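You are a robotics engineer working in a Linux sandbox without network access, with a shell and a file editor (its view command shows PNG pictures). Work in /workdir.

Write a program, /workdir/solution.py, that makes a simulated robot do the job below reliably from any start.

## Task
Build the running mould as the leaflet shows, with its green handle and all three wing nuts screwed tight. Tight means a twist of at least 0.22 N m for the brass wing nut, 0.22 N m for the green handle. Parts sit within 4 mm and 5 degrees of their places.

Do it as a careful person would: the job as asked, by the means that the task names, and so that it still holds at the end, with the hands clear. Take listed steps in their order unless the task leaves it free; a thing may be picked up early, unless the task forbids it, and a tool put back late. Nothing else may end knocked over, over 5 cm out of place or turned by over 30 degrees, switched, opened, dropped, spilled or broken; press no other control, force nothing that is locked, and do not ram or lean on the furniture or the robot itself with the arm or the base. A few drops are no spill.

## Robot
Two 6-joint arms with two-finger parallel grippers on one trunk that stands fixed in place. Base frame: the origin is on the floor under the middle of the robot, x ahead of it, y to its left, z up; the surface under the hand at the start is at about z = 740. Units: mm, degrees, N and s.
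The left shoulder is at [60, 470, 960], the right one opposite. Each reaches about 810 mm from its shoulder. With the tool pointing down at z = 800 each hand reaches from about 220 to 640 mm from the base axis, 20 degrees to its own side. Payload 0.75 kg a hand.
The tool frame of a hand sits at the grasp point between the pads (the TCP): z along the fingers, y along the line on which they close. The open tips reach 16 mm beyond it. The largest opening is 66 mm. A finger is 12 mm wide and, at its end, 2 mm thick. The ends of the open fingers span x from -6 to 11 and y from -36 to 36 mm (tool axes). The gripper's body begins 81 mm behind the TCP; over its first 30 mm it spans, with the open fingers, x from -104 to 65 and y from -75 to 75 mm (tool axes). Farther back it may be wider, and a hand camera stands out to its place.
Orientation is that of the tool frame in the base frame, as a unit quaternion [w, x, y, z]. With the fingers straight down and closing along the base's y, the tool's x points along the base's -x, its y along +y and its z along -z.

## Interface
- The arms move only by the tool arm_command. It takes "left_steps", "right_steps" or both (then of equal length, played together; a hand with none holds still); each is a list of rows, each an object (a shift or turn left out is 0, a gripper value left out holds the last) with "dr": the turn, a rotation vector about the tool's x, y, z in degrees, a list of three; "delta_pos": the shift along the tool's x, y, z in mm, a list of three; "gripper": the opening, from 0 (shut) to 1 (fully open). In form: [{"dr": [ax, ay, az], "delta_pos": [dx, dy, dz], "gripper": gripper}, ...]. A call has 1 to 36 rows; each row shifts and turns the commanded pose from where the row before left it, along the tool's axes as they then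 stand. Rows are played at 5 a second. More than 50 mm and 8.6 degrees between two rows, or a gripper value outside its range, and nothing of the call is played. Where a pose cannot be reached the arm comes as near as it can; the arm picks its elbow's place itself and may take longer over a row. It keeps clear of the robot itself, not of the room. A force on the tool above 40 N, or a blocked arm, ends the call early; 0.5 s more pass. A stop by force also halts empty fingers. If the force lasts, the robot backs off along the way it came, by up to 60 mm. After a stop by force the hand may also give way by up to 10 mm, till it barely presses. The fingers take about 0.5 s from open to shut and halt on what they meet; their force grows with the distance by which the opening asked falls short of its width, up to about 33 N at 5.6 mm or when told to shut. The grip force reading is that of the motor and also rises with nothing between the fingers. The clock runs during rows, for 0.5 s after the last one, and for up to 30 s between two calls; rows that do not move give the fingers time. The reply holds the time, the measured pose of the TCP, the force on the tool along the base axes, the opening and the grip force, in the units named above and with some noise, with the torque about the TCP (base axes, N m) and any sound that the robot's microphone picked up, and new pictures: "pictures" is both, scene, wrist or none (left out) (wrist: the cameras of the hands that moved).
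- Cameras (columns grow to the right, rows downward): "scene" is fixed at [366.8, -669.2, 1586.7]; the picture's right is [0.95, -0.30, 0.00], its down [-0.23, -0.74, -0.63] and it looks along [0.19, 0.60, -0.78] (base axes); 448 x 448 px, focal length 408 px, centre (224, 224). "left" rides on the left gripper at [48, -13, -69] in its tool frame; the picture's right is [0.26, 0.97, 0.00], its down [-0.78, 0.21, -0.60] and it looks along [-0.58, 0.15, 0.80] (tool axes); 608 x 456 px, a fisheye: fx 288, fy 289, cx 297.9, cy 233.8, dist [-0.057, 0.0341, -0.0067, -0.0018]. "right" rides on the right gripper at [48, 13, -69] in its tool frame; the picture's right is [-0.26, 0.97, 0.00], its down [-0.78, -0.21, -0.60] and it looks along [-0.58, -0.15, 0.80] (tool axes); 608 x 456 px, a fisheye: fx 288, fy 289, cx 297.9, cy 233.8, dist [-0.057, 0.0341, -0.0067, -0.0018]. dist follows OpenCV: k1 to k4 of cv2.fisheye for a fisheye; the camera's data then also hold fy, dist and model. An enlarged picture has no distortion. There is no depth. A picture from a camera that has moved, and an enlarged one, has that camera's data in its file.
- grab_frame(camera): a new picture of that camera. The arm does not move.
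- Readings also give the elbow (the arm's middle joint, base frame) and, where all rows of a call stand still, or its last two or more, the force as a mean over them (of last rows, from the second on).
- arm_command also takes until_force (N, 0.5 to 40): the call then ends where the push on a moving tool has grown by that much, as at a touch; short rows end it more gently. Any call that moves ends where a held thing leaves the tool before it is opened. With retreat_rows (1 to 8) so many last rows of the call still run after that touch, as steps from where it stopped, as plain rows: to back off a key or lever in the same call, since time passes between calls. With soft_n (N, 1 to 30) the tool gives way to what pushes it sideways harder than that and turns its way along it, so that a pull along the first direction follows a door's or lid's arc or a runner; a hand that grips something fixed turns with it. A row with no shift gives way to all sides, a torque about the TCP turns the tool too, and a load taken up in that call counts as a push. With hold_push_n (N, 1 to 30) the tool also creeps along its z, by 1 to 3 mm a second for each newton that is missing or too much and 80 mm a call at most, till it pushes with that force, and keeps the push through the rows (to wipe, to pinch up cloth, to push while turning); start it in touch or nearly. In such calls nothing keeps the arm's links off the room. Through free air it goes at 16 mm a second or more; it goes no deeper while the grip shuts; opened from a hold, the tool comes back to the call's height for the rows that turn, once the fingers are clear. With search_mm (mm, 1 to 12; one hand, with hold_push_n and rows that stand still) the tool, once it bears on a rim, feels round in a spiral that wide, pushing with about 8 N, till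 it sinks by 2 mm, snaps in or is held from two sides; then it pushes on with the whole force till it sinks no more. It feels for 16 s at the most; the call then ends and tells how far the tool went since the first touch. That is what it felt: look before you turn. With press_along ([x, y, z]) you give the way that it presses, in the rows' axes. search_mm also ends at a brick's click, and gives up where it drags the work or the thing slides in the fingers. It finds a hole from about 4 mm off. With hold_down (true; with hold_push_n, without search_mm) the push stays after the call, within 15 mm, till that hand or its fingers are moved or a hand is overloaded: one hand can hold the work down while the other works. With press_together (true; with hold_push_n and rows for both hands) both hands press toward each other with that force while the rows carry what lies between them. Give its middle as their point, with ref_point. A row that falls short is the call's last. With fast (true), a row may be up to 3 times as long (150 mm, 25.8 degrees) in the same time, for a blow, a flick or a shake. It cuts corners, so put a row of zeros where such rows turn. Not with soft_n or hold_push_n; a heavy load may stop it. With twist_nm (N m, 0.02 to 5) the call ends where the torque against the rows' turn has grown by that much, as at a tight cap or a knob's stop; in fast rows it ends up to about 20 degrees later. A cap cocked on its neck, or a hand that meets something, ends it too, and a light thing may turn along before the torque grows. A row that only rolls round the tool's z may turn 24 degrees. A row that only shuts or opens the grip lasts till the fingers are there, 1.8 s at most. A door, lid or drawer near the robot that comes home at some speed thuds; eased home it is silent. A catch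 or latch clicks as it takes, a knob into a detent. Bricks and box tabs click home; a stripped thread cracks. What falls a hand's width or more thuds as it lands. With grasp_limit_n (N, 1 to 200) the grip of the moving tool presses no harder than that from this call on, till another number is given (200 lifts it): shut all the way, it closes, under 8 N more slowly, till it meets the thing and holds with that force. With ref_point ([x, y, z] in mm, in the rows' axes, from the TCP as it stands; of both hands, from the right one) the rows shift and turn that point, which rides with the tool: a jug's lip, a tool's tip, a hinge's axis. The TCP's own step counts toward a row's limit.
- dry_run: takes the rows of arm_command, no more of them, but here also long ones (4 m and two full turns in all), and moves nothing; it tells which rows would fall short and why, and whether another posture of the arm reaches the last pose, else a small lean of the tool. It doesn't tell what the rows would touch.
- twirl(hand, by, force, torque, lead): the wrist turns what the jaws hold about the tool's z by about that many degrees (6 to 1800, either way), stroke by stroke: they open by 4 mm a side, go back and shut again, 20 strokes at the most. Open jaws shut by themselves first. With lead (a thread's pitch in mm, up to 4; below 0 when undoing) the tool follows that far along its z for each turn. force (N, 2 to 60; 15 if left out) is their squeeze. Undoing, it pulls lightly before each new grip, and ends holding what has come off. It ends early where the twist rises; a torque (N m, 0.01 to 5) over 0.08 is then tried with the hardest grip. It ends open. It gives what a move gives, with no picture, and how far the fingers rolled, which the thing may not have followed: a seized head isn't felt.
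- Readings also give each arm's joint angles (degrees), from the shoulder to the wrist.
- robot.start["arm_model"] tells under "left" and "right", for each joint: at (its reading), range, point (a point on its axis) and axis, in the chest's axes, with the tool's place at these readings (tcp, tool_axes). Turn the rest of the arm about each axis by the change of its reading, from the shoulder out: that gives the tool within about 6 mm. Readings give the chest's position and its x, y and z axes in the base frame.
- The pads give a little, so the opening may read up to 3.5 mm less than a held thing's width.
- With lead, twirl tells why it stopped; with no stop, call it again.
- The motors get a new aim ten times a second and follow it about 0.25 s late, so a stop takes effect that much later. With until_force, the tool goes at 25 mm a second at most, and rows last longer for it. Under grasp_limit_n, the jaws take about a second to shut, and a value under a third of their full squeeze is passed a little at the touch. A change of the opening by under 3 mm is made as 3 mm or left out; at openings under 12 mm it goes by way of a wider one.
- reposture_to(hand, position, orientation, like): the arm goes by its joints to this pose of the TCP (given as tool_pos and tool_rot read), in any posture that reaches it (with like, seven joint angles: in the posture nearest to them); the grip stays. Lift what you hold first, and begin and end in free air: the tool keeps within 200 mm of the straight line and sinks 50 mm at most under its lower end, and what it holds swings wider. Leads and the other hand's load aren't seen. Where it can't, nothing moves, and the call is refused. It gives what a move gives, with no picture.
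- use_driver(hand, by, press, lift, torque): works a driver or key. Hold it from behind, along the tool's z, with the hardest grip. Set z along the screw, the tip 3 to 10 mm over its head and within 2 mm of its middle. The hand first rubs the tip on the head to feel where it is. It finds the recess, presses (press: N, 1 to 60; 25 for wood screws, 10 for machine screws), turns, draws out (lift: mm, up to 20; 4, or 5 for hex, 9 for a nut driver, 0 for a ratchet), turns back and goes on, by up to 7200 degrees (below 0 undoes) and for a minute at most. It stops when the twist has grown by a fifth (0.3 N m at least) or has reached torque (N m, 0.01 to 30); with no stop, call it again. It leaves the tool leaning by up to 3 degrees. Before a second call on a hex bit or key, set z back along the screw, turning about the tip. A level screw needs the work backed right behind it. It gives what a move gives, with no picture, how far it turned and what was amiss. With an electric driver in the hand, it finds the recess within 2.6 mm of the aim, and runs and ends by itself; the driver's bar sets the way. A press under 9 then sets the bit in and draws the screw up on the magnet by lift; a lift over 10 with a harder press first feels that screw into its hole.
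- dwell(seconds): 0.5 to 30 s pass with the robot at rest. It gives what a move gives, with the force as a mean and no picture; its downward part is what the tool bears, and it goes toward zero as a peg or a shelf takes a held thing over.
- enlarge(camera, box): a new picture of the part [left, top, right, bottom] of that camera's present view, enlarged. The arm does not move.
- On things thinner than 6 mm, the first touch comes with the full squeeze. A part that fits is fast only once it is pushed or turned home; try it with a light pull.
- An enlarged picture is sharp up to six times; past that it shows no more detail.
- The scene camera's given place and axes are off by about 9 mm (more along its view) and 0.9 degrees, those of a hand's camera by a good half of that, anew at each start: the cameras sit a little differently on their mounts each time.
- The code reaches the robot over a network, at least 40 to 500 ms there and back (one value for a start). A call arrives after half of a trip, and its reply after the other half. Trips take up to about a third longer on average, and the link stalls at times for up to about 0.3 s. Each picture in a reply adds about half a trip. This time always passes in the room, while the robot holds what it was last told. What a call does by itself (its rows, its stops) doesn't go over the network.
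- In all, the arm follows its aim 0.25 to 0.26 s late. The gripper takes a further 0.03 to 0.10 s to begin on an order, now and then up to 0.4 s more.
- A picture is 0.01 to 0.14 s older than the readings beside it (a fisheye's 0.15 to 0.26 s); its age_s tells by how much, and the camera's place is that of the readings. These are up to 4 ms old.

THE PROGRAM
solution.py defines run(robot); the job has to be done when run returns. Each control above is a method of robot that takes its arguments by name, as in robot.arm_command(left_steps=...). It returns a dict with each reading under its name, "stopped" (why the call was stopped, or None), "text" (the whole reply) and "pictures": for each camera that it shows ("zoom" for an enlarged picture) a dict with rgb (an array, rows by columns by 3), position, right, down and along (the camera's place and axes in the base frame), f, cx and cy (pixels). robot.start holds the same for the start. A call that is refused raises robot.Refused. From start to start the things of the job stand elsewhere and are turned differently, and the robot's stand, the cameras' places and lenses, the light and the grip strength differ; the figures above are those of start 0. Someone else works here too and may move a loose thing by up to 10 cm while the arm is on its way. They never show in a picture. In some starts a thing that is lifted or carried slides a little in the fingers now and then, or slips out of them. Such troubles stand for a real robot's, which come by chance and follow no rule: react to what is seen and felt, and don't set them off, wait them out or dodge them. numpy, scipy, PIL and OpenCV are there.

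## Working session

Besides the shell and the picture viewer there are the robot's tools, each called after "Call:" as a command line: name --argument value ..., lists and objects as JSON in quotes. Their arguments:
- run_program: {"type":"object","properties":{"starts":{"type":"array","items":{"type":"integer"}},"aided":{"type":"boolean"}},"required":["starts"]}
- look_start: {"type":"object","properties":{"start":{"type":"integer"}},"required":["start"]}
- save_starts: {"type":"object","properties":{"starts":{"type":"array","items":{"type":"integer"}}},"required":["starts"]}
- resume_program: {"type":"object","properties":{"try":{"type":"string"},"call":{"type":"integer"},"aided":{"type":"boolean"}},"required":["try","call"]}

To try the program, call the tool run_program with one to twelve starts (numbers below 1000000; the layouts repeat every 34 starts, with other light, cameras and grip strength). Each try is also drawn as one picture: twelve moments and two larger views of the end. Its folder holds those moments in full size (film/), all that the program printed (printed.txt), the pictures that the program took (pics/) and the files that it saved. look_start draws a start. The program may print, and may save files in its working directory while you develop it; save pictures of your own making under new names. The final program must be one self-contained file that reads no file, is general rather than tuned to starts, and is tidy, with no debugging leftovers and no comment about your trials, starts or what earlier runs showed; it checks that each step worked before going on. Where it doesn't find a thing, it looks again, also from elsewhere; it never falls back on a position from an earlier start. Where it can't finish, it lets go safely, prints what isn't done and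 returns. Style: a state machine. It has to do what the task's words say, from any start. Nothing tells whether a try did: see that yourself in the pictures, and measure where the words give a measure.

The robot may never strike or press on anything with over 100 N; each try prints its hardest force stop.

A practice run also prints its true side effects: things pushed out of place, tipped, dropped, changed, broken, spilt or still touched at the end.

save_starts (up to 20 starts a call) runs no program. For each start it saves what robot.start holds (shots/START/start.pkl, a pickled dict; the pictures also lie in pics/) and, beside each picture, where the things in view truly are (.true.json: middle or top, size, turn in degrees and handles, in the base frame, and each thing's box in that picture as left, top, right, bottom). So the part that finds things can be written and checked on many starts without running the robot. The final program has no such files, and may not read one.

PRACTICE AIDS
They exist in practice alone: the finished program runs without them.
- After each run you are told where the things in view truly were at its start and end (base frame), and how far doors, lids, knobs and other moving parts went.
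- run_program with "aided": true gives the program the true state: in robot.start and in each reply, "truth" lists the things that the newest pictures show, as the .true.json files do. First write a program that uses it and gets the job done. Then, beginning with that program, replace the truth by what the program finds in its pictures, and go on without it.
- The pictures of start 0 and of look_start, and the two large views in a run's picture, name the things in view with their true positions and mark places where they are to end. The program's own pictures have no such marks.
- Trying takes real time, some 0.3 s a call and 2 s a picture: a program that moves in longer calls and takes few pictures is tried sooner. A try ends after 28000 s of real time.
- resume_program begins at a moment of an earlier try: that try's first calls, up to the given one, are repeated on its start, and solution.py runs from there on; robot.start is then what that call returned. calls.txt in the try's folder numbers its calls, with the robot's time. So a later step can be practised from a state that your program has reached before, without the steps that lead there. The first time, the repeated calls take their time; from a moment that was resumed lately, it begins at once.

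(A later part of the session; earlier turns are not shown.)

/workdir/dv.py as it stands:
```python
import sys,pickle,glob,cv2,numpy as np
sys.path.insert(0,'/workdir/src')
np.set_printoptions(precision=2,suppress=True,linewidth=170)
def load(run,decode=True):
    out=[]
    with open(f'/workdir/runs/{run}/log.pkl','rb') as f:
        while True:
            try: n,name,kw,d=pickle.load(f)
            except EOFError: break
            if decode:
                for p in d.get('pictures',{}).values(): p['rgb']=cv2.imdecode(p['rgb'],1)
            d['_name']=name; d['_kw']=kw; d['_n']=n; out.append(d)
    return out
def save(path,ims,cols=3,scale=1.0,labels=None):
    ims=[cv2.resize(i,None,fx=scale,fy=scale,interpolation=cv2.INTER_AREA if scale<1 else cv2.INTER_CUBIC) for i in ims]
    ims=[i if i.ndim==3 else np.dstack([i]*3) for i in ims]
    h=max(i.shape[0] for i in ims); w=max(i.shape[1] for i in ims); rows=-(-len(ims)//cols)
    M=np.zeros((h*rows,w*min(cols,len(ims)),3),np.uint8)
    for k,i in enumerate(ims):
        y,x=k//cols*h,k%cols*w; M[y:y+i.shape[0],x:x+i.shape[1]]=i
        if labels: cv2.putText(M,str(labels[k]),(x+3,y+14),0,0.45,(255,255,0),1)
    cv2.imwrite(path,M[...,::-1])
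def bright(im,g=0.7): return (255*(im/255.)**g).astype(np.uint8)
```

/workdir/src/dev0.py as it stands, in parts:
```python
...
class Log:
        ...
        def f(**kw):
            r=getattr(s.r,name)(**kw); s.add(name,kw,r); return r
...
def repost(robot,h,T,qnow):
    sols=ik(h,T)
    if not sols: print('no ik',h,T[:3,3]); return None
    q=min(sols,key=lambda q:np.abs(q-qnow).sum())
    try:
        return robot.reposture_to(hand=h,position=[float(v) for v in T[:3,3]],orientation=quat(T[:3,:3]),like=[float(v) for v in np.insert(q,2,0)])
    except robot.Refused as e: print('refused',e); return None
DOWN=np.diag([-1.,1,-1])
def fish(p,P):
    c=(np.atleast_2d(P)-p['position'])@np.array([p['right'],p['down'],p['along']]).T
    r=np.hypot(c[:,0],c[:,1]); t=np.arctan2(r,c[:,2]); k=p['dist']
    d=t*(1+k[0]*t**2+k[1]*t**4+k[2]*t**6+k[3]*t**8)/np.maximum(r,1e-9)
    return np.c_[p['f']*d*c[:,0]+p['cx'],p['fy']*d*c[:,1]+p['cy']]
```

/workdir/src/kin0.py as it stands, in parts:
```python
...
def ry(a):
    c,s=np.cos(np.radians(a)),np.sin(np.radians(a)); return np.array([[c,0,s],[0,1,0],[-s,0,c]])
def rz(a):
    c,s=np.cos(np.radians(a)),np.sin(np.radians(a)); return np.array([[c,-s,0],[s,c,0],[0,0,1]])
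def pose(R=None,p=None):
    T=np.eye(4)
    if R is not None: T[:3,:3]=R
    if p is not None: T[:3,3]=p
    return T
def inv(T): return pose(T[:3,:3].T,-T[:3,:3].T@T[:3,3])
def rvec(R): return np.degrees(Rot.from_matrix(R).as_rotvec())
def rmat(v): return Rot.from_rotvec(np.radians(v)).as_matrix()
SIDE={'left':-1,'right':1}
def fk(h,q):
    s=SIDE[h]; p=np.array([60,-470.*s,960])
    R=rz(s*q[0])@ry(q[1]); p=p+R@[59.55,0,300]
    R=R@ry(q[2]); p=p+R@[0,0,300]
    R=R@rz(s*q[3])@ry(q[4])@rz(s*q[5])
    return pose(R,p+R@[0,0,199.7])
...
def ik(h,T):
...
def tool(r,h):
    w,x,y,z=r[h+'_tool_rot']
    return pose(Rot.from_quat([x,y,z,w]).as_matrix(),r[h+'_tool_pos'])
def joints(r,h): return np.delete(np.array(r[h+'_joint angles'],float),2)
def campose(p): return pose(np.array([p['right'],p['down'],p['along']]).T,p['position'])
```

View /workdir/tmp/a.png

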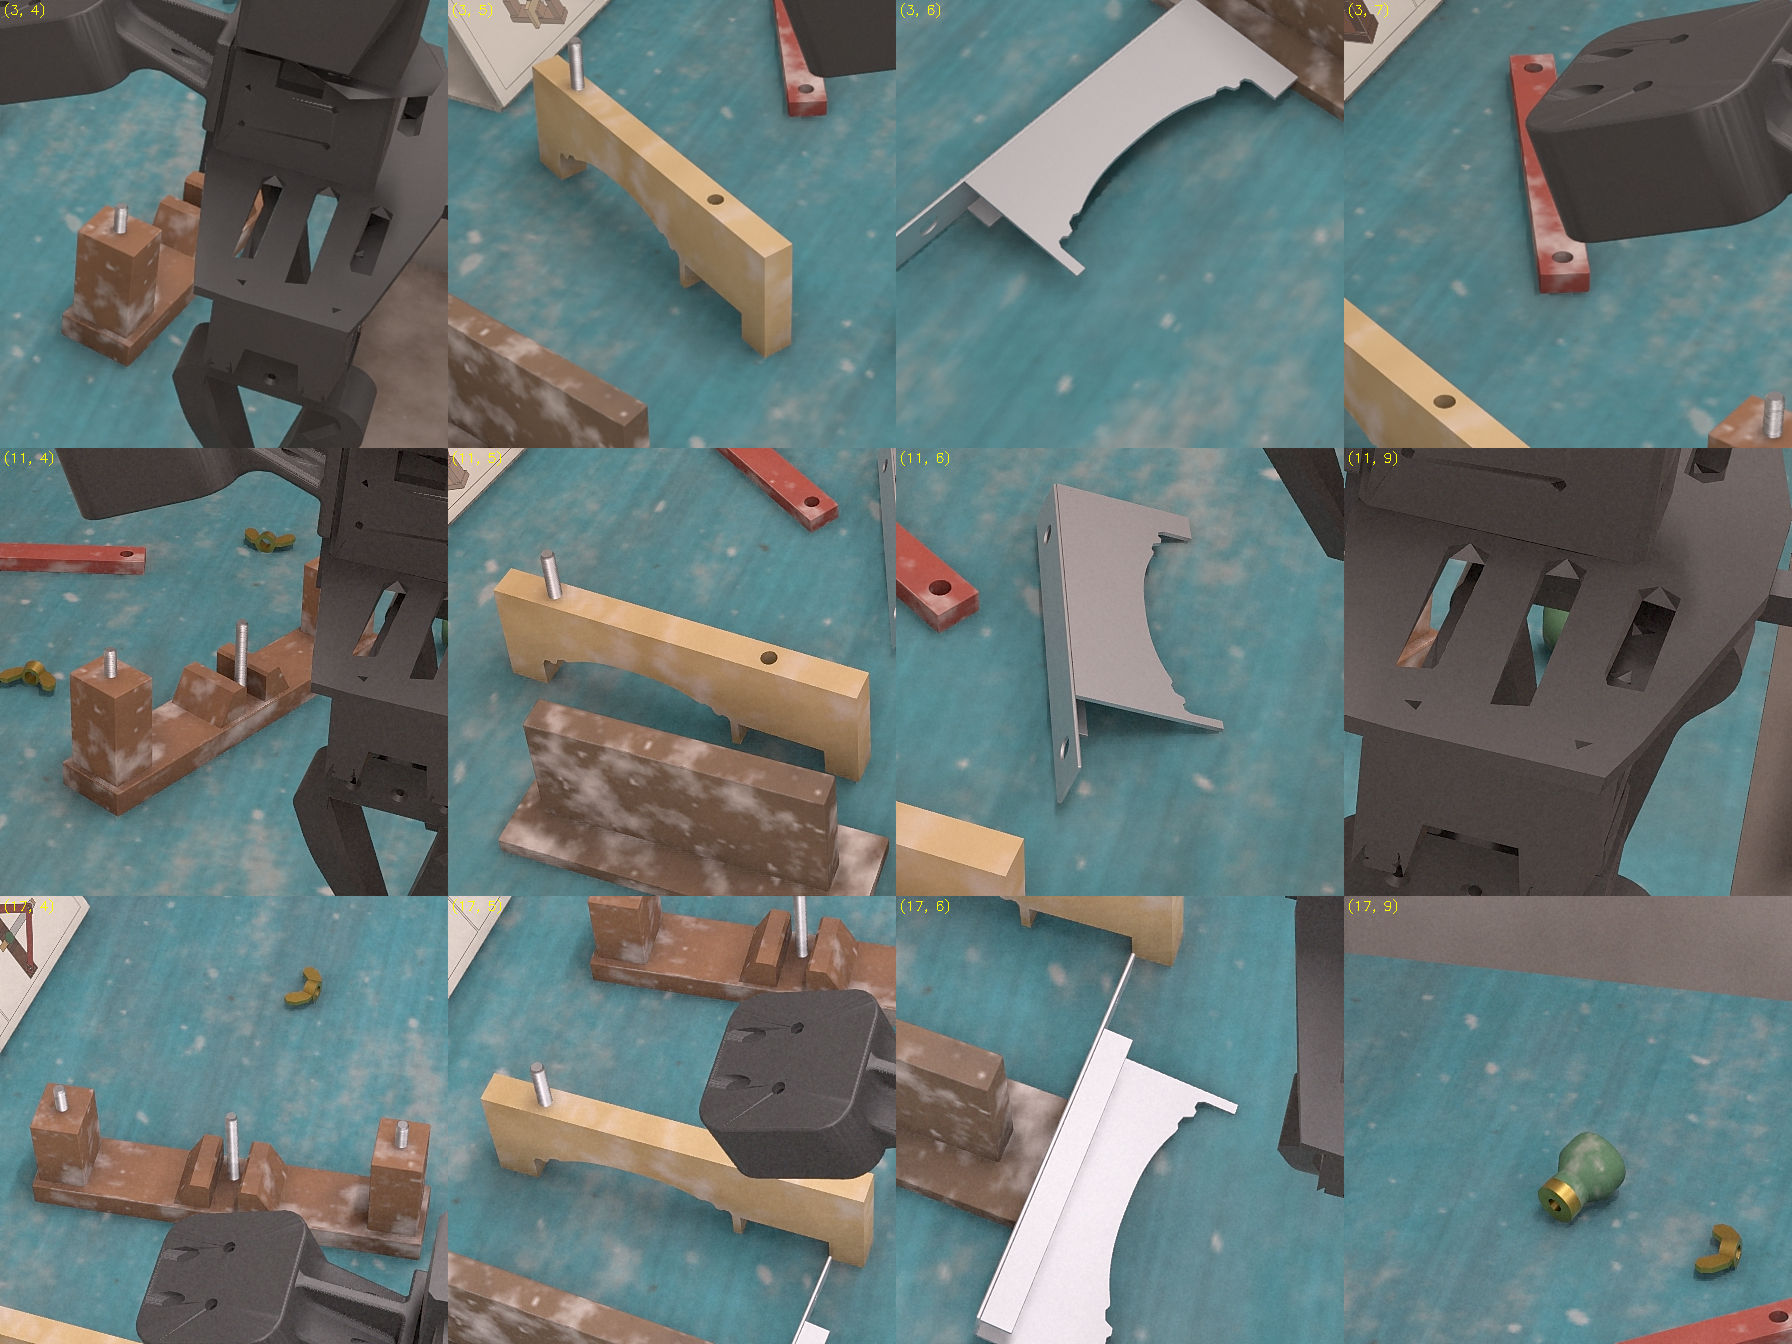

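```bash
cd /workdir; cat >> dv.py <<'EOF'
from kin0 import *
def pin(p,P):
    c=(P-p['position'])@np.array([p['right'],p['down'],p['along']]).T
    return np.stack([p['f']*c[...,0]/c[...,2]+p['cx'],p['f']*c[...,1]/c[...,2]+p['cy']],-1)
def rect(p,T,o,a,b,ra,rb,s=5,proj=None,step=10):
    A,B=np.meshgrid(np.arange(ra[0],ra[1],1/s),np.arange(rb[1],rb[0],-1/s))
    P=np.array(o)+A[...,None]*np.array(a)+B[...,None]*np.array(b); P=P@T[:3,:3].T+T[:3,3]
    u=(proj or pin)(p,P).astype(np.float32)-0.5
    im=bright(cv2.remap(p['rgb'],u[...,0],u[...,1],cv2.INTER_CUBIC)); ov=im.copy()
    for x in range(int(np.ceil(ra[0]/step))*step,int(ra[1]),step):
        X=int((x-ra[0])*s); cv2.line(ov,(X,0),(X,9999),(255,255,255),1); cv2.putText(im,str(x),(X-8,10),0,0.35,(255,255,0))
    for y in range(int(np.ceil(rb[0]/step))*step,int(rb[1]),step):
        Y=int((rb[1]-y)*s); cv2.line(ov,(0,Y),(9999,Y),(255,255,255),1); cv2.putText(im,str(y),(0,Y+4),0,0.35,(255,255,0))
    return cv2.addWeighted(im,0.8,ov,0.2,0)
def pnp(p,obj,img):
    K=np.array([[p['f'],0,p['cx']],[0,p['f'],p['cy']],[0,0,1]])
    ok,r,t=cv2.solvePnP(np.array(obj,float),np.array(img,float),K,None,flags=cv2.SOLVEPNP_SQPNP)
    return campose(p)@pose(cv2.Rodrigues(r)[0],t.ravel())
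def back(p,u,z):
    d=np.array([p['right'],p['down'],p['along']]).T@[(u[0]-p['cx'])/p['f'],(u[1]-p['cy'])/p['f'],1]
    return p['position']+d*(z-p['position'][2])/d[2]
EOF
python3 - <<'EOF'
from dv import *
L=load('005_start11'); p=L[5]['pictures']['zoom']
# stock: near top edge corners and foot corners
for u,z in [((497-448,590-448),808),((865-448,698-448),808),((769-448,657-448),808),((553-448,596-448),808),((859-448,781-448),740),((512-448,674-448),740)]: print(back(p,u,z))
a=back(p,(497-448,590-448),808); b=back(p,(865-448,698-448),808); d=(a-b)/np.linalg.norm(a-b)
T=pose(np.array([np.cross(d,[0,0,1]),d,[0,0,1]]).T,b-[0,0,68])
i1=rect(p,T,[0,0,0],[0,1,0],[0,0,1],(-10,235),(-10,110),6)
L=load('005_start17'); p=L[4]['pictures']['zoom']
a=back(p,(34,1200-896),740); b=back(p,(418,1258-896),740); d=(b-a)/np.linalg.norm(a-b); print(a,b,np.linalg.norm(a-b))
T=pose(np.array([d,np.cross([0,0,1],d),[0,0,1]]).T,(a+b)/2)
i2=rect(p,T,[0,7,0],[1,0,0],[0,0,1],(-140,140),(-10,125),5.5)
save('tmp/a.png',[i1,i2],1)
EOF
```

```text
[592.93 406.37 808.  ]
[367.01 419.93 808.  ]
[425.49 408.29 808.  ]
[559.85 401.41 808.  ]
[370.68 422.25 740.  ]
[593.41 409.78 740.  ]
[557.24 141.93 740.  ] [299.93 134.93 740.  ] 257.4071284526332
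```

View /workdir/tmp/a.png

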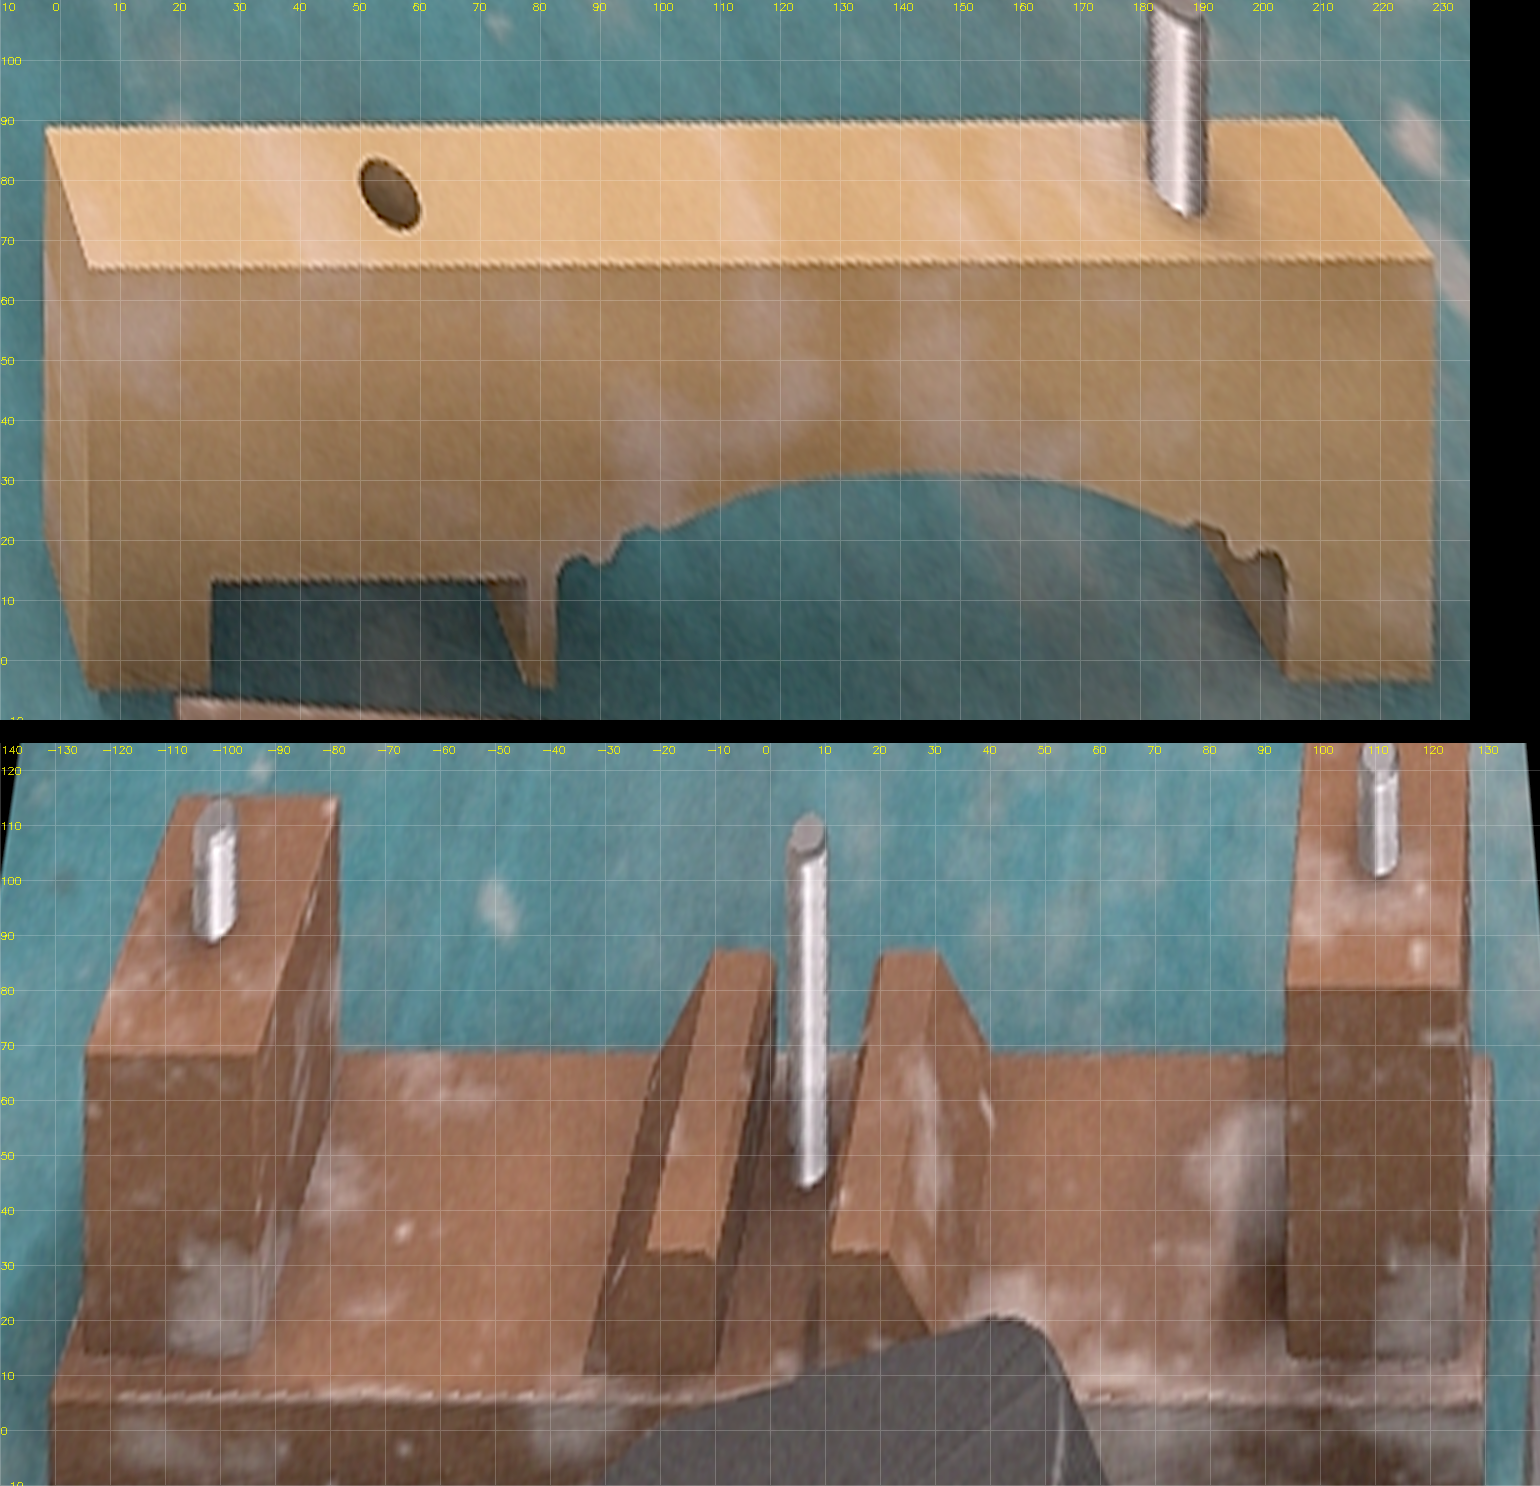

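```bash
cd /workdir; cat > src/e4.py <<'EOF'
def run(robot):
    np.set_printoptions(precision=2,suppress=True,linewidth=160)
    robot=Log(robot); r=robot.start; rng=np.random.default_rng(1)
    park=np.array([-30,-35,120,0,90,0.])
    for h in SIDE: repost(robot,h,fk(h,park),park)
    for h in SIDE:
        q=park; k=0
        while k<36:
            P=[rng.uniform(300,520),-SIDE[h]*rng.uniform(-30,450),rng.uniform(930,1030)]
            R=rmat(np.r_[rng.uniform(-35,35,2),0])@rz(rng.uniform(-180,180))@DOWN
            T=pose(R,P); s=[x for x in ik(h,T) if abs(x[3])<100]
            if not s or (R@[-0.58,0,0.8])[2]>-0.7: continue
            if np.abs(s[0]-q)[5]>200: continue
            r=repost(robot,h,T,s[0])
            if r is None: continue
            q=joints(r,h); k+=1
            robot.dwell(seconds=0.5)
            robot.grab_frame(camera=h)
            if k%12==0:
                for d in ([2,0,0],[2,0,0],[-2,0,0],[-2,0,0],[0,2,0],[0,2,0],[0,0,2],[0,0,2],[0,0,-2],[0,0,-2]):
                    robot.arm_command(**{h+'_steps':[{'delta_pos':d},{},{}]},pictures='wrist')
        repost(robot,h,fk(h,park),park)
EOF
cat src/kin0.py src/dev0.py src/e4.py > solution.py
```

```text
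(no output)
```

Call:
run_program --starts '[0,16]' --aided true

```text
start 0: the program ran to its end; ended at 375 s after 280 calls; force stops 0; side effects: none; picture: runs/006_start0/film.png
truly, at the start (base frame, mm): mould slipper middle [542.0, 8.0, 791.0], turned -57.0 degrees; mould stock middle [481.0, 213.0, 791.0], turned -78.0 degrees; zinc template middle [455.0, 308.0, 789.0], turned -93.0 degrees; red brace middle [476.0, -281.0, 746.0], turned 84.0 degrees; red brace middle [578.0, -306.0, 746.0], turned 95.0 degrees; green handle middle [621.0, -153.0, 757.0], turned 7.0 degrees; brass wing nut middle [362.0, 53.0, 748.0], turned -103.0 degrees; brass wing nut middle [365.0, -423.0, 748.0], turned -66.0 degrees; brass wing nut middle [673.0, -384.0, 748.0], turned -175.0 degrees; template rest middle [456.0, 308.0, 781.0], turned -93.0 degrees
truly, at the end (base frame, mm): mould slipper middle [542.0, 8.0, 791.0], turned -57.0 degrees; mould stock middle [481.0, 213.0, 791.0], turned -78.0 degrees; zinc template middle [455.0, 308.0, 789.0], turned -93.0 degrees; red brace middle [476.0, -281.0, 746.0], turned 84.0 degrees; red brace middle [578.0, -306.0, 746.0], turned 95.0 degrees; green handle middle [621.0, -153.0, 757.0], turned 7.0 degrees; brass wing nut middle [362.0, 53.0, 748.0], turned -103.0 degrees; brass wing nut middle [365.0, -423.0, 748.0], turned -66.0 degrees; brass wing nut middle [673.0, -384.0, 748.0], turned -175.0 degrees

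start 16: the program ran to its end; ended at 415 s after 280 calls; force stops 0; side effects: none; picture: runs/006_start16/film.png
truly, at the start (base frame, mm): mould slipper middle [515.0, 81.0, 791.0], turned 1.0 degrees; mould stock middle [494.0, 254.0, 791.0], turned -108.0 degrees; zinc template middle [440.0, 503.0, 744.0], turned -86.0 degrees; red brace middle [623.0, -72.0, 746.0], turned 69.0 degrees; red brace middle [566.0, -250.0, 746.0], turned -29.0 degrees; green handle middle [401.0, -64.0, 757.0], turned -65.0 degrees; brass wing nut middle [717.0, -245.0, 748.0], turned 42.0 degrees; brass wing nut middle [378.0, -245.0, 748.0], turned 113.0 degrees; brass wing nut middle [373.0, -316.0, 748.0], turned -88.0 degrees; template rest middle [492.0, 397.0, 781.0], turned -120.0 degrees
truly, at the end (base frame, mm): mould slipper middle [515.0, 81.0, 791.0], turned 1.0 degrees; mould stock middle [494.0, 254.0, 791.0], turned -108.0 degrees; zinc template middle [440.0, 503.0, 744.0], turned -86.0 degrees; red brace middle [623.0, -72.0, 746.0], turned 69.0 degrees; red brace middle [566.0, -250.0, 746.0], turned -29.0 degrees; green handle middle [401.0, -64.0, 757.0], turned -65.0 degrees; brass wing nut middle [717.0, -245.0, 748.0], turned 42.0 degrees; brass wing nut middle [378.0, -245.0, 748.0], turned 113.0 degrees; brass wing nut middle [373.0, -316.0, 748.0], turned -88.0 degrees; template rest middle [492.0, 397.0, 781.0], turned -120.0 degrees
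```

```bash
cd /workdir; ls runs; df -h /workdir /tmp | head; du -sh runs
```

```text
001_start0
004_start0
005_start11
005_start17
005_start20
005_start3
006_start0
006_start16
Filesystem      Size  Used Avail Use% Mounted on
/dev/vda        252G  1.8G   80G   3% /
/dev/vda        252G  1.8G   80G   3% /
297M	runs
```

```bash
cd /workdir
python3 - <<'EOF'
from dv import *
exec(open('src/dev0.py').read())
L=load('006_start0')
V=[(d,h,d['pictures'][h]) for d in L[1:] for h in SIDE if h in d['pictures']]
print(len(V)); print(V[0][0]['text']); print(L[3]['text'])
ims=[]
for d,h,p in V[:3]+V[70:73]:
    X,Y=np.meshgrid(np.arange(150,900,1.),np.arange(750,-750,-1.),indexing='ij')
    P=np.stack([X,Y,X*0+740],-1)[::-1]
    u=fish(p,P.reshape(-1,3)).reshape(*X.shape,2).astype(np.float32)
    ims.append(cv2.remap(p['rgb'],u[...,0],u[...,1],cv2.INTER_LINEAR))
save('tmp/a.png',ims,2,0.6)
EOF
```

```text
132
taken
t: 7.3
left_tool_pos: [479.0, 169.2, 974.2]
left_tool_rot: [-0.192, -0.114, 0.941, -0.255]
left_force: [-8.3, 4.0, -1.6]
left_wrist_torque: [0.05, -0.08, -0.09]
left_width: 65.9
left_grip_force: 0.1
left_joint angles: [22.2, 35.0, 0.0, 62.4, 36.8, 88.9, 33.2]
left_elbow: [263.9, 385.9, 1171.9]
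right_tool_pos: [227.1, -565.6, 1064.4]
right_tool_rot: [0.037, 0.257, 0.966, -0.01]
right_force: [3.0, -1.2, 2.9]
right_wrist_torque: [0.0, 0.05, -0.06]
right_width: 65.9
right_grip_force: 0.1
right_joint angles: [-29.7, -34.7, 0.0, 120.3, -0.1, 90.0, 0.1]
right_elbow: [-46.0, -410.0, 1240.9]
chest position: [-0.0, 0.1, 960.1]
chest axes: [[1.0, -0.0001, 0.0], [0.0001, 1.0, 0.0], [0.0, 0.0, 1.0]]
```

View /workdir/tmp/a.png

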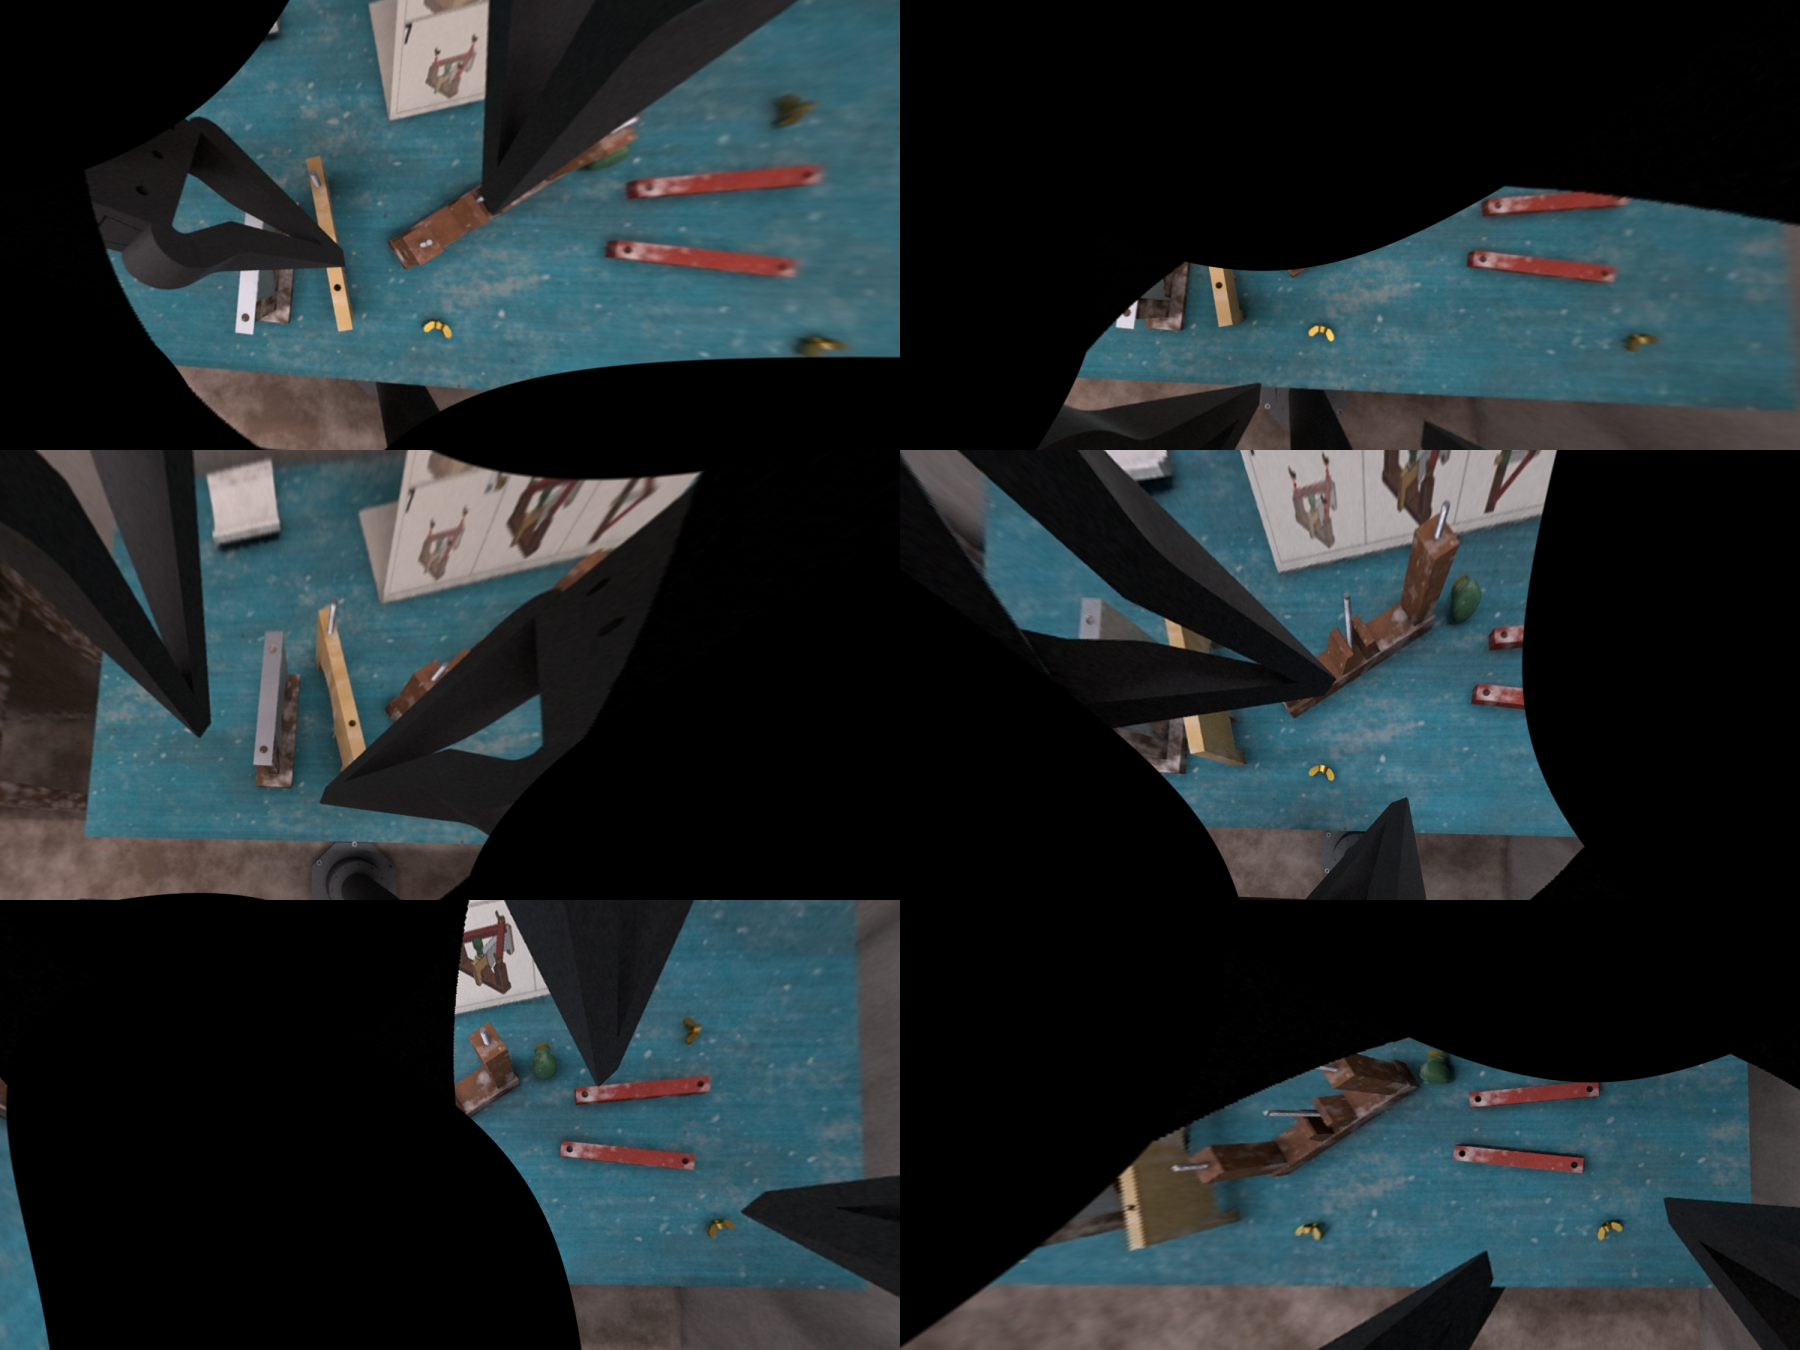

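```bash
cd /workdir; cat > src/vis0.py <<'EOF'
import cv2, numpy as np
from kin0 import *
TABLE=740.
def unit(v):
    v=np.asarray(v,float); return v/np.maximum(np.linalg.norm(v,axis=-1,keepdims=True),1e-12)
def apply(T,P): return np.asarray(P)@T[:3,:3].T+T[:3,3]
class View:
    def __init__(s,pic,T=None):
        s.rgb=pic['rgb']; s.T=campose(pic) if T is None else T
        s.f=np.array([pic['f'],pic.get('fy',pic['f'])]); s.c=np.array([pic['cx'],pic['cy']])-0.5; s.dist=pic.get('dist')
        s.size=np.array(s.rgb.shape[1::-1])
    def pix(s,C):
        if s.dist is None:
            return C[...,:2]/np.maximum(C[...,2:],1e-3)*s.f+s.c
        r=np.hypot(C[...,0],C[...,1]); t=np.arctan2(r,C[...,2]); k=s.dist; t2=np.minimum(t*t,1.8)
        d=t*(1+t2*(k[0]+t2*(k[1]+t2*(k[2]+t2*k[3]))))/np.maximum(r,1e-9)
        return C[...,:2]*d[...,None]*s.f+s.c
    def project(s,P): return s.pix((P-s.T[:3,3])@s.T[:3,:3])
    def local(s,u):
        m=(u-s.c)/s.f
        if s.dist is None: return unit(np.concatenate([m,np.ones_like(m[...,:1])],-1))
        d=np.maximum(np.linalg.norm(m,axis=-1,keepdims=True),1e-9); t=d; k=s.dist
        for _ in range(6):
            t2=np.minimum(t*t,1.8); t=d/(1+t2*(k[0]+t2*(k[1]+t2*(k[2]+t2*k[3]))))
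        return np.concatenate([m/d*np.sin(t),np.cos(t)],-1)
    def ground(s,u,z=TABLE):
        d=s.local(u)@s.T[:3,:3].T
        return s.T[:3,3]+d*((z-s.T[2,3])/np.minimum(d[...,2:],-1e-3))
def bench_texture(v):
    L=np.log(cv2.GaussianBlur(v.rgb.astype(np.float32),(0,0),0.8)+4)
    teal=(L[...,1]+L[...,2])/2-L[...,0]; bg=L[...,2]-L[...,1]
    core=(teal>0.3)&(L[...,1]>np.log(35))&(bg>-0.2)
    if core.sum()<500: return L[...,0]*0,core
    t0=np.median(teal[core]); b0=np.median(bg[core])
    core=(teal>0.4*t0)&(L[...,1]>np.log(35))&(bg>b0-0.25)
    K=lambda n:cv2.getStructuringElement(cv2.MORPH_ELLIPSE,(n,n))
    m=cv2.morphologyEx(core.astype(np.uint8),cv2.MORPH_OPEN,K(3))
    m=cv2.morphologyEx(m,cv2.MORPH_CLOSE,K(11))
    bad=((teal<-0.1)|(bg<b0-0.35)|(L[...,1]<np.log(30))).astype(np.uint8)
    m=cv2.erode(m&~cv2.morphologyEx(bad,cv2.MORPH_OPEN,K(2)),K(7))
    return L[...,0],m>0
RES=1.25
GX,GY=np.meshgrid(np.arange(150,900,RES),np.arange(-800,800,RES),indexing='ij')
GRID=np.stack([GX,GY,GX*0+TABLE],-1).astype(np.float32)
def ortho(v):
    if not hasattr(v,'tex'): v.tex,v.bench=bench_texture(v)
    G=GRID[::4,::4]; 
    u=v.project(G.astype(float)).astype(np.float32)
    ii,jj=np.meshgrid(np.arange(GX.shape[0],dtype=np.float32)/4,np.arange(GX.shape[1],dtype=np.float32)/4,indexing='ij')
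    d=np.linalg.norm(G-v.T[:3,3],axis=-1); foot=(d*d/(v.T[2,3]-TABLE)/v.f[0]).astype(np.float32)
    u=cv2.remap(u,jj,ii,cv2.INTER_LINEAR,borderMode=cv2.BORDER_REPLICATE); foot=cv2.remap(foot,jj,ii,cv2.INTER_LINEAR,borderMode=cv2.BORDER_REPLICATE)
    t=cv2.remap(v.tex,u,None,cv2.INTER_LINEAR)
    m=(cv2.remap(v.bench.astype(np.uint8),u,None,cv2.INTER_NEAREST)>0)&(foot<3.2)
    w=m.astype(np.float32); g=lambda a,s:cv2.GaussianBlur(a,(0,0),s)
    t=(g(t*w,1.0)/(g(w,1.0)+1e-4)-g(t*w,7)/(g(w,7)+1e-4))*w
    return t,w
def match_patches(A,B,reach,half=14,stride=22,least=0.6):
    (ta,wa),(tb,wb)=A,B; n=2*half+1
    ok=(cv2.blur(wa,(n,n))>0.93)&(cv2.blur(wb,(n,n))>(0.93 if reach<10 else 0.5))
    out=[]; e=half+reach
    for i,j in np.argwhere(ok[e:-e:stride,e:-e:stride])*stride+e:
        c=cv2.matchTemplate(tb[i-e:i+e+1,j-e:j+e+1],ta[i-half:i+half+1,j-half:j+half+1],cv2.TM_CCOEFF_NORMED)
        a,b=np.unravel_index(c.argmax(),c.shape)
        if not(least<c[a,b]<0.9999) or min(a,b)==0 or max(a,b)==2*reach: continue
        g=np.array([c[a+1,b]-c[a-1,b],c[a,b+1]-c[a,b-1]])/2; x=(c[a+1,b+1]+c[a-1,b-1]-c[a+1,b-1]-c[a-1,b+1])/4
        H=-np.array([[c[a+1,b]+c[a-1,b]-2*c[a,b],x],[x,c[a,b+1]+c[a,b-1]-2*c[a,b]]])
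        if np.linalg.eigvalsh(H)[0]<0.015: continue
        d=np.linalg.solve(H,g)+[a-reach,b-reach]
        out.append([i,j,i+d[0],j+d[1]])
    if len(out)<8: return None
    out=np.array(out)*RES+[150,-800,150,-800]
    H,inl=cv2.findHomography(out[:,:2],out[:,2:],cv2.RANSAC,2.0 if reach>=10 else 1.0)
    if H is None or inl.sum()<8: return None
    out=out[inl.ravel()>0]; z=np.full((len(out),1),TABLE)
    return np.hstack([out[:,:2],z]),np.hstack([out[:,2:],z])
EOF
cat > ba_free.py <<'EOF'
from dv import *
from vis0 import *
import time, scipy.sparse as sp
def bump(T,x): return pose(Rot.from_rotvec(x[3:]).as_matrix()@T[:3,:3],T[:3,3]+x[:3])
def solve(V,M,T0,it=6):
    n=len(V)
    for k in range(it):
        H=np.zeros((6*n,6*n)); g=np.zeros(6*n); tot=[]
        for i,j,ui,uj in M:
            def res():
                return (V[j].project(V[i].ground(ui))-uj).ravel()
            r=res(); J=np.zeros((len(r),12))
            for a,c in enumerate((i,j)):
                T=V[c].T
                for b in range(6):
                    e=np.zeros(6); e[b]=1e-4; V[c].T=bump(T,e); J[:,6*a+b]=(res()-r)/1e-4
                V[c].T=T
            w=1/(1+(r/(0.6 if k>2 else 8))**2)/0.3**2; idx=np.r_[6*i:6*i+6,6*j:6*j+6]
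            H[np.ix_(idx,idx)]+=J.T@(J*w[:,None]); g[idx]+=J.T@(w*r); tot.append(r)
        for i in range(n):
            d=np.r_[V[i].T[:3,3]-T0[i][:3,3],Rot.from_matrix(V[i].T[:3,:3]@T0[i][:3,:3].T).as_rotvec()]
            w=1/np.r_[[8.]*3,[0.08]*3]**2; H[range(6*i,6*i+6),range(6*i,6*i+6)]+=w; g[6*i:6*i+6]+=w*d
        x=-np.linalg.solve(H,g)
        for i in range(n): V[i].T=bump(V[i].T,x[6*i:6*i+6])
    print('median px',np.median(np.abs(np.concatenate(tot))),len(M)); return np.sqrt(np.diag(np.linalg.inv(H))).reshape(n,6)
if __name__=='__main__':
    run=sys.argv[1]; L=load(run)
    items=[(d,h) for d in L[1:] for h in SIDE if h in d['pictures']]
    V=[View(d['pictures'][h]) for d,h in items]; T0=[v.T.copy() for v in V]; rng=np.random.default_rng(0)
    for reach in (36,12,4):
        t=time.time(); O=[]
        for v in V: a,w=ortho(v); O.append((a.astype(np.float16),w.astype(np.uint8)))
        S=np.array([o[1][::16,::16].ravel() for o in O],float); ov=S@S.T; M=[]; f=lambda o:(o[0].astype(np.float32),o[1].astype(np.float32))
        for i in range(len(V)):
            p=ov[i]**2+1e-9; p[i]=0
            for j in rng.choice(len(V),6,replace=False,p=p/p.sum()):
                m=match_patches(f(O[i]),f(O[j]),reach)
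                if m: M.append((i,j,V[i].project(m[0]),V[j].project(m[1])))
        sd=solve(V,M,T0); print(reach,time.time()-t,flush=True)
    cnt=np.zeros(len(V),int)
    for i,j,a,b in M: cnt[i]+=len(a); cnt[j]+=len(a)
    pickle.dump([(d['_n'],h,v.T,T,c) for (d,h),v,T,c in zip(items,V,T0,cnt)],open(f'tmp/ba_{run}.pkl','wb'))
    print(cnt)
EOF
export OMP_NUM_THREADS=1 OPENBLAS_NUM_THREADS=1; (python3 ba_free.py 006_start0 > tmp/o1 2>&1 &  python3 ba_free.py 006_start16 > tmp/o2 2>&1; wait); cat tmp/o1 tmp/o2
```

```text
median px 0.12927216896670757 788
36 26.41735291481018
median px 0.10145497815992144 791
12 38.76123809814453
median px 0.08986978963028491 790
4 28.365400075912476
[1618  704  722  948  849  715 1371  567  485  540  178  745  589  785  837  894  618  778  680  901  716  932  567  605  854  649  810  451 1381  488  807  951  934
 1696 1910 1587 1313 1401 1533 2078  961 1155 1418 1613  805  866  475 1001  307  662  747  733 1187  654 1134 1254 1259 1323  660 1047 1363 1033 1212 1105 1688 1065
  700  467 1404  651  874  862  814 1046  464 2056  945 1107 1213 1239  924 1244 1633 1453 1274 1516 1061  701  876 1243 1074 2211 2556  665 1311  421  911  322 1592
  913 1054 1120  899 1253  699  784  652  832  963  984  582  287  706  849 1107 2038  431 1527 1356 1087  839 1687 1456 1145 1328 1585 1956 2032 1148 1144 1113 1160]
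median px 0.10741793620175599 790
36 26.13292622566223
median px 0.08778044951407082 790
12 36.702630043029785
median px 0.07702777332104915 786
4 27.486014127731323
[1294  561  452  839  816  614  729  695  778  525  120 1145  625 1194 1110 1029 1003 1152 1105 1095 1181  768  681  688  946  519  682  690  785  682  893  914  956
 1761 1344 1368 1387 1353 1451 1516 1398  900 1252 1045  516  867  786  532  432  514  547 1019 1354  513  771  580 1099  889  910 1021  670  903 1000 1033 1456  858
  675  454 1265  836  853 1351 1820 1184  605  789 1088  873  559  702  890  796  696 1291 1127  825 1340  886 2088 1122  875 1214  811 1097  376 1586  765 2232  850
 1465 1250 1630 1167 1433 1740 1284 1090 1174 1675  892  232  954  945 1393 1934  572 1712 1178 1546  697 1237  578  871  978 1031  554  655  615  909  777  711  653]
```

```bash
cd /workdir; cat > armfit.py <<'EOF'
from dv import *
from vis0 import *
from scipy.optimize import least_squares
MOUNT={}
def chain(h,q):
    s=SIDE[h]; p0=np.array([60,-470.*s,960]); R=rz(s*q[0]); ax=[np.array([0,0,s*1.]),R[:,1]]; pt=[p0,p0]
    R=R@ry(q[1]); p1=p0+R@[59.55,0,300]; ax.append(R[:,1]); pt.append(p1)
    R=R@ry(q[2]); p2=p1+R@[0,0,300]; ax.append(s*R[:,2]); pt.append(p2)
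    R=R@rz(s*q[3]); ax.append(R[:,1]); pt.append(p2); R=R@ry(q[4]); ax.append(s*R[:,2]); pt.append(p2)
    R=R@rz(s*q[5]); return np.array(ax),np.array(pt),pose(R,p2+R@[0,0,199.7])
def grav(h,q):
    ax,pt,T=chain(h,q)
    ms=[(0.8,pt[1]+0.7*(pt[2]-pt[1]),1),(0.32,pt[2]+0.35*(pt[3]-pt[2]),2),(0.41,pt[2]+0.83*(pt[3]-pt[2]),3),(0.115,apply(T,[0,0,-153]),4),(0.25,apply(T,[0,0,-115]),5),(0.6,apply(T,[-10,0,-80]),5)]
    return np.array([sum(ax[j]@np.cross((c-pt[j])/1000,[0,0,-9.81*m]) for m,c,l in ms if l>=j) for j in range(6)])
def data(run):
    L=load(run,False); B=pickle.load(open(f'tmp/ba_{run}.pkl','rb')); D=[]
    for n,h,T,T0,c in B:
        d=L[n]; q=joints(d,h); k=n
        while L[k]['_name'] in('grab_frame','dwell'): k-=1
        D.append(dict(n=n,h=h,T=T,T0=T0,c=c,q=q,dq=q-joints(L[k-1],h),small=d['_name']=='arm_command',g=grav(h,q),tool=tool(d,h),kw=d['_kw'],F=d[h+'_force']))
    for h in SIDE:
        C=[inv(fk(h,d['q']))@d['T0'] for d in D if d['h']==h]
        MOUNT[h]=pose(Rot.from_matrix([c[:3,:3] for c in C]).mean().as_matrix(),np.mean([c[:3,3] for c in C],0))
    for d in D:
        s=ik(d['h'],d['T0']@inv(MOUNT[d['h']])); 
        d['qc']=min(s,key=lambda x:abs(x-d['q']).sum())
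    return D
def gauge(x,T):
    p=T[:3,3]-[450,0,740]; return pose(rz(x[2])@T[:3,:3],(1+x[3]/100)*(rz(x[2])@p)+[450+x[0],x[1],740])
def fit(D,feat,npar,show=True,extra=None):
    def one(x,d):
        a=x[4:].reshape(2,-1)[int(d['h']=='right')]
        F=fk(d['h'],d['qc']+feat(a[6:],d))
        if extra: F=extra(a[6:],d,F)
        E=inv(F@pose(rmat(a[3:6]),a[:3])@MOUNT[d['h']])@gauge(x,d['T'])
        E=MOUNT[d['h']]@E@inv(MOUNT[d['h']])
        return np.r_[E[:3,3],rvec(E[:3,:3])]
    W=np.r_[1,1,1,3,3,3]
    s=least_squares(lambda x:np.r_[np.concatenate([one(x,d)*W for d in D]),x*0.02],np.zeros(4+2*(6+npar)),loss='soft_l1')
    E=np.array([one(s.x,d) for d in D])
    if show: print('rms',E.std(0),'gauge',s.x[:4]); print(s.x[4:].reshape(2,-1))
    return s.x,E
if __name__=='__main__':
  for run in sys.argv[1:]:
    D=[d for d in data(run) if not d['small'] and d['c']>300]; print(run,MOUNT['left'][:3,3],rvec(MOUNT['left'][:3,:3]),MOUNT['right'][:3,3],rvec(MOUNT['right'][:3,:3]))
    print('raw',np.array([np.r_[d['T'][:3,3]-d['T0'][:3,3],rvec(d['T'][:3,:3]@d['T0'][:3,:3].T)] for d in D]).std(0))
    fit(D,lambda a,d:a,6)
    fit(D,lambda a,d:a[:6]+a[6:]*d['g'],12)
    fit(D,lambda a,d:a[:6]+a[6:12]*d['g']+a[12:]*np.sign(d['dq']),18)
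    fit(D,lambda a,d:a[:6]+a[6:12]*d['g']+a[12:18]*np.sign(d['dq'])+a[18:]*np.tanh(d['g']/0.03),24)
EOF
export OMP_NUM_THREADS=1 OPENBLAS_NUM_THREADS=1; (python3 armfit.py 006_start0 > tmp/o1 2>&1 &  python3 armfit.py 006_start16 > tmp/o2 2>&1; wait); cat tmp/o1 tmp/o2
```

```text
Traceback (most recent call last):
  File "/workdir/armfit.py", line 45, in <module>
    D=[d for d in data(run) if not d['small'] and d['c']>300]; print(run,MOUNT['left'][:3,3],rvec(MOUNT['left'][:3,:3]),MOUNT['right'][:3,3],rvec(MOUNT['right'][:3,:3]))
                  ~~~~^^^^^
  File "/workdir/armfit.py", line 18, in data
    d=L[n]; q=joints(d,h); k=n
              ~~~~~~^^^^^
  File "/workdir/src/kin0.py", line 44, in joints
    def joints(r,h): return np.delete(np.array(r[h+'_joint angles'],float),2)
                                               ~^^^^^^^^^^^^^^^^^^^
KeyError: 'left_joint angles'
Traceback (most recent call last):
  File "/workdir/armfit.py", line 45, in <module>
    D=[d for d in data(run) if not d['small'] and d['c']>300]; print(run,MOUNT['left'][:3,3],rvec(MOUNT['left'][:3,:3]),MOUNT['right'][:3,3],rvec(MOUNT['right'][:3,:3]))
                  ~~~~^^^^^
  File "/workdir/armfit.py", line 18, in data
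    d=L[n]; q=joints(d,h); k=n
              ~~~~~~^^^^^
  File "/workdir/src/kin0.py", line 44, in joints
    def joints(r,h): return np.delete(np.array(r[h+'_joint angles'],float),2)
                                               ~^^^^^^^^^^^^^^^^^^^
KeyError: 'left_joint angles'
```

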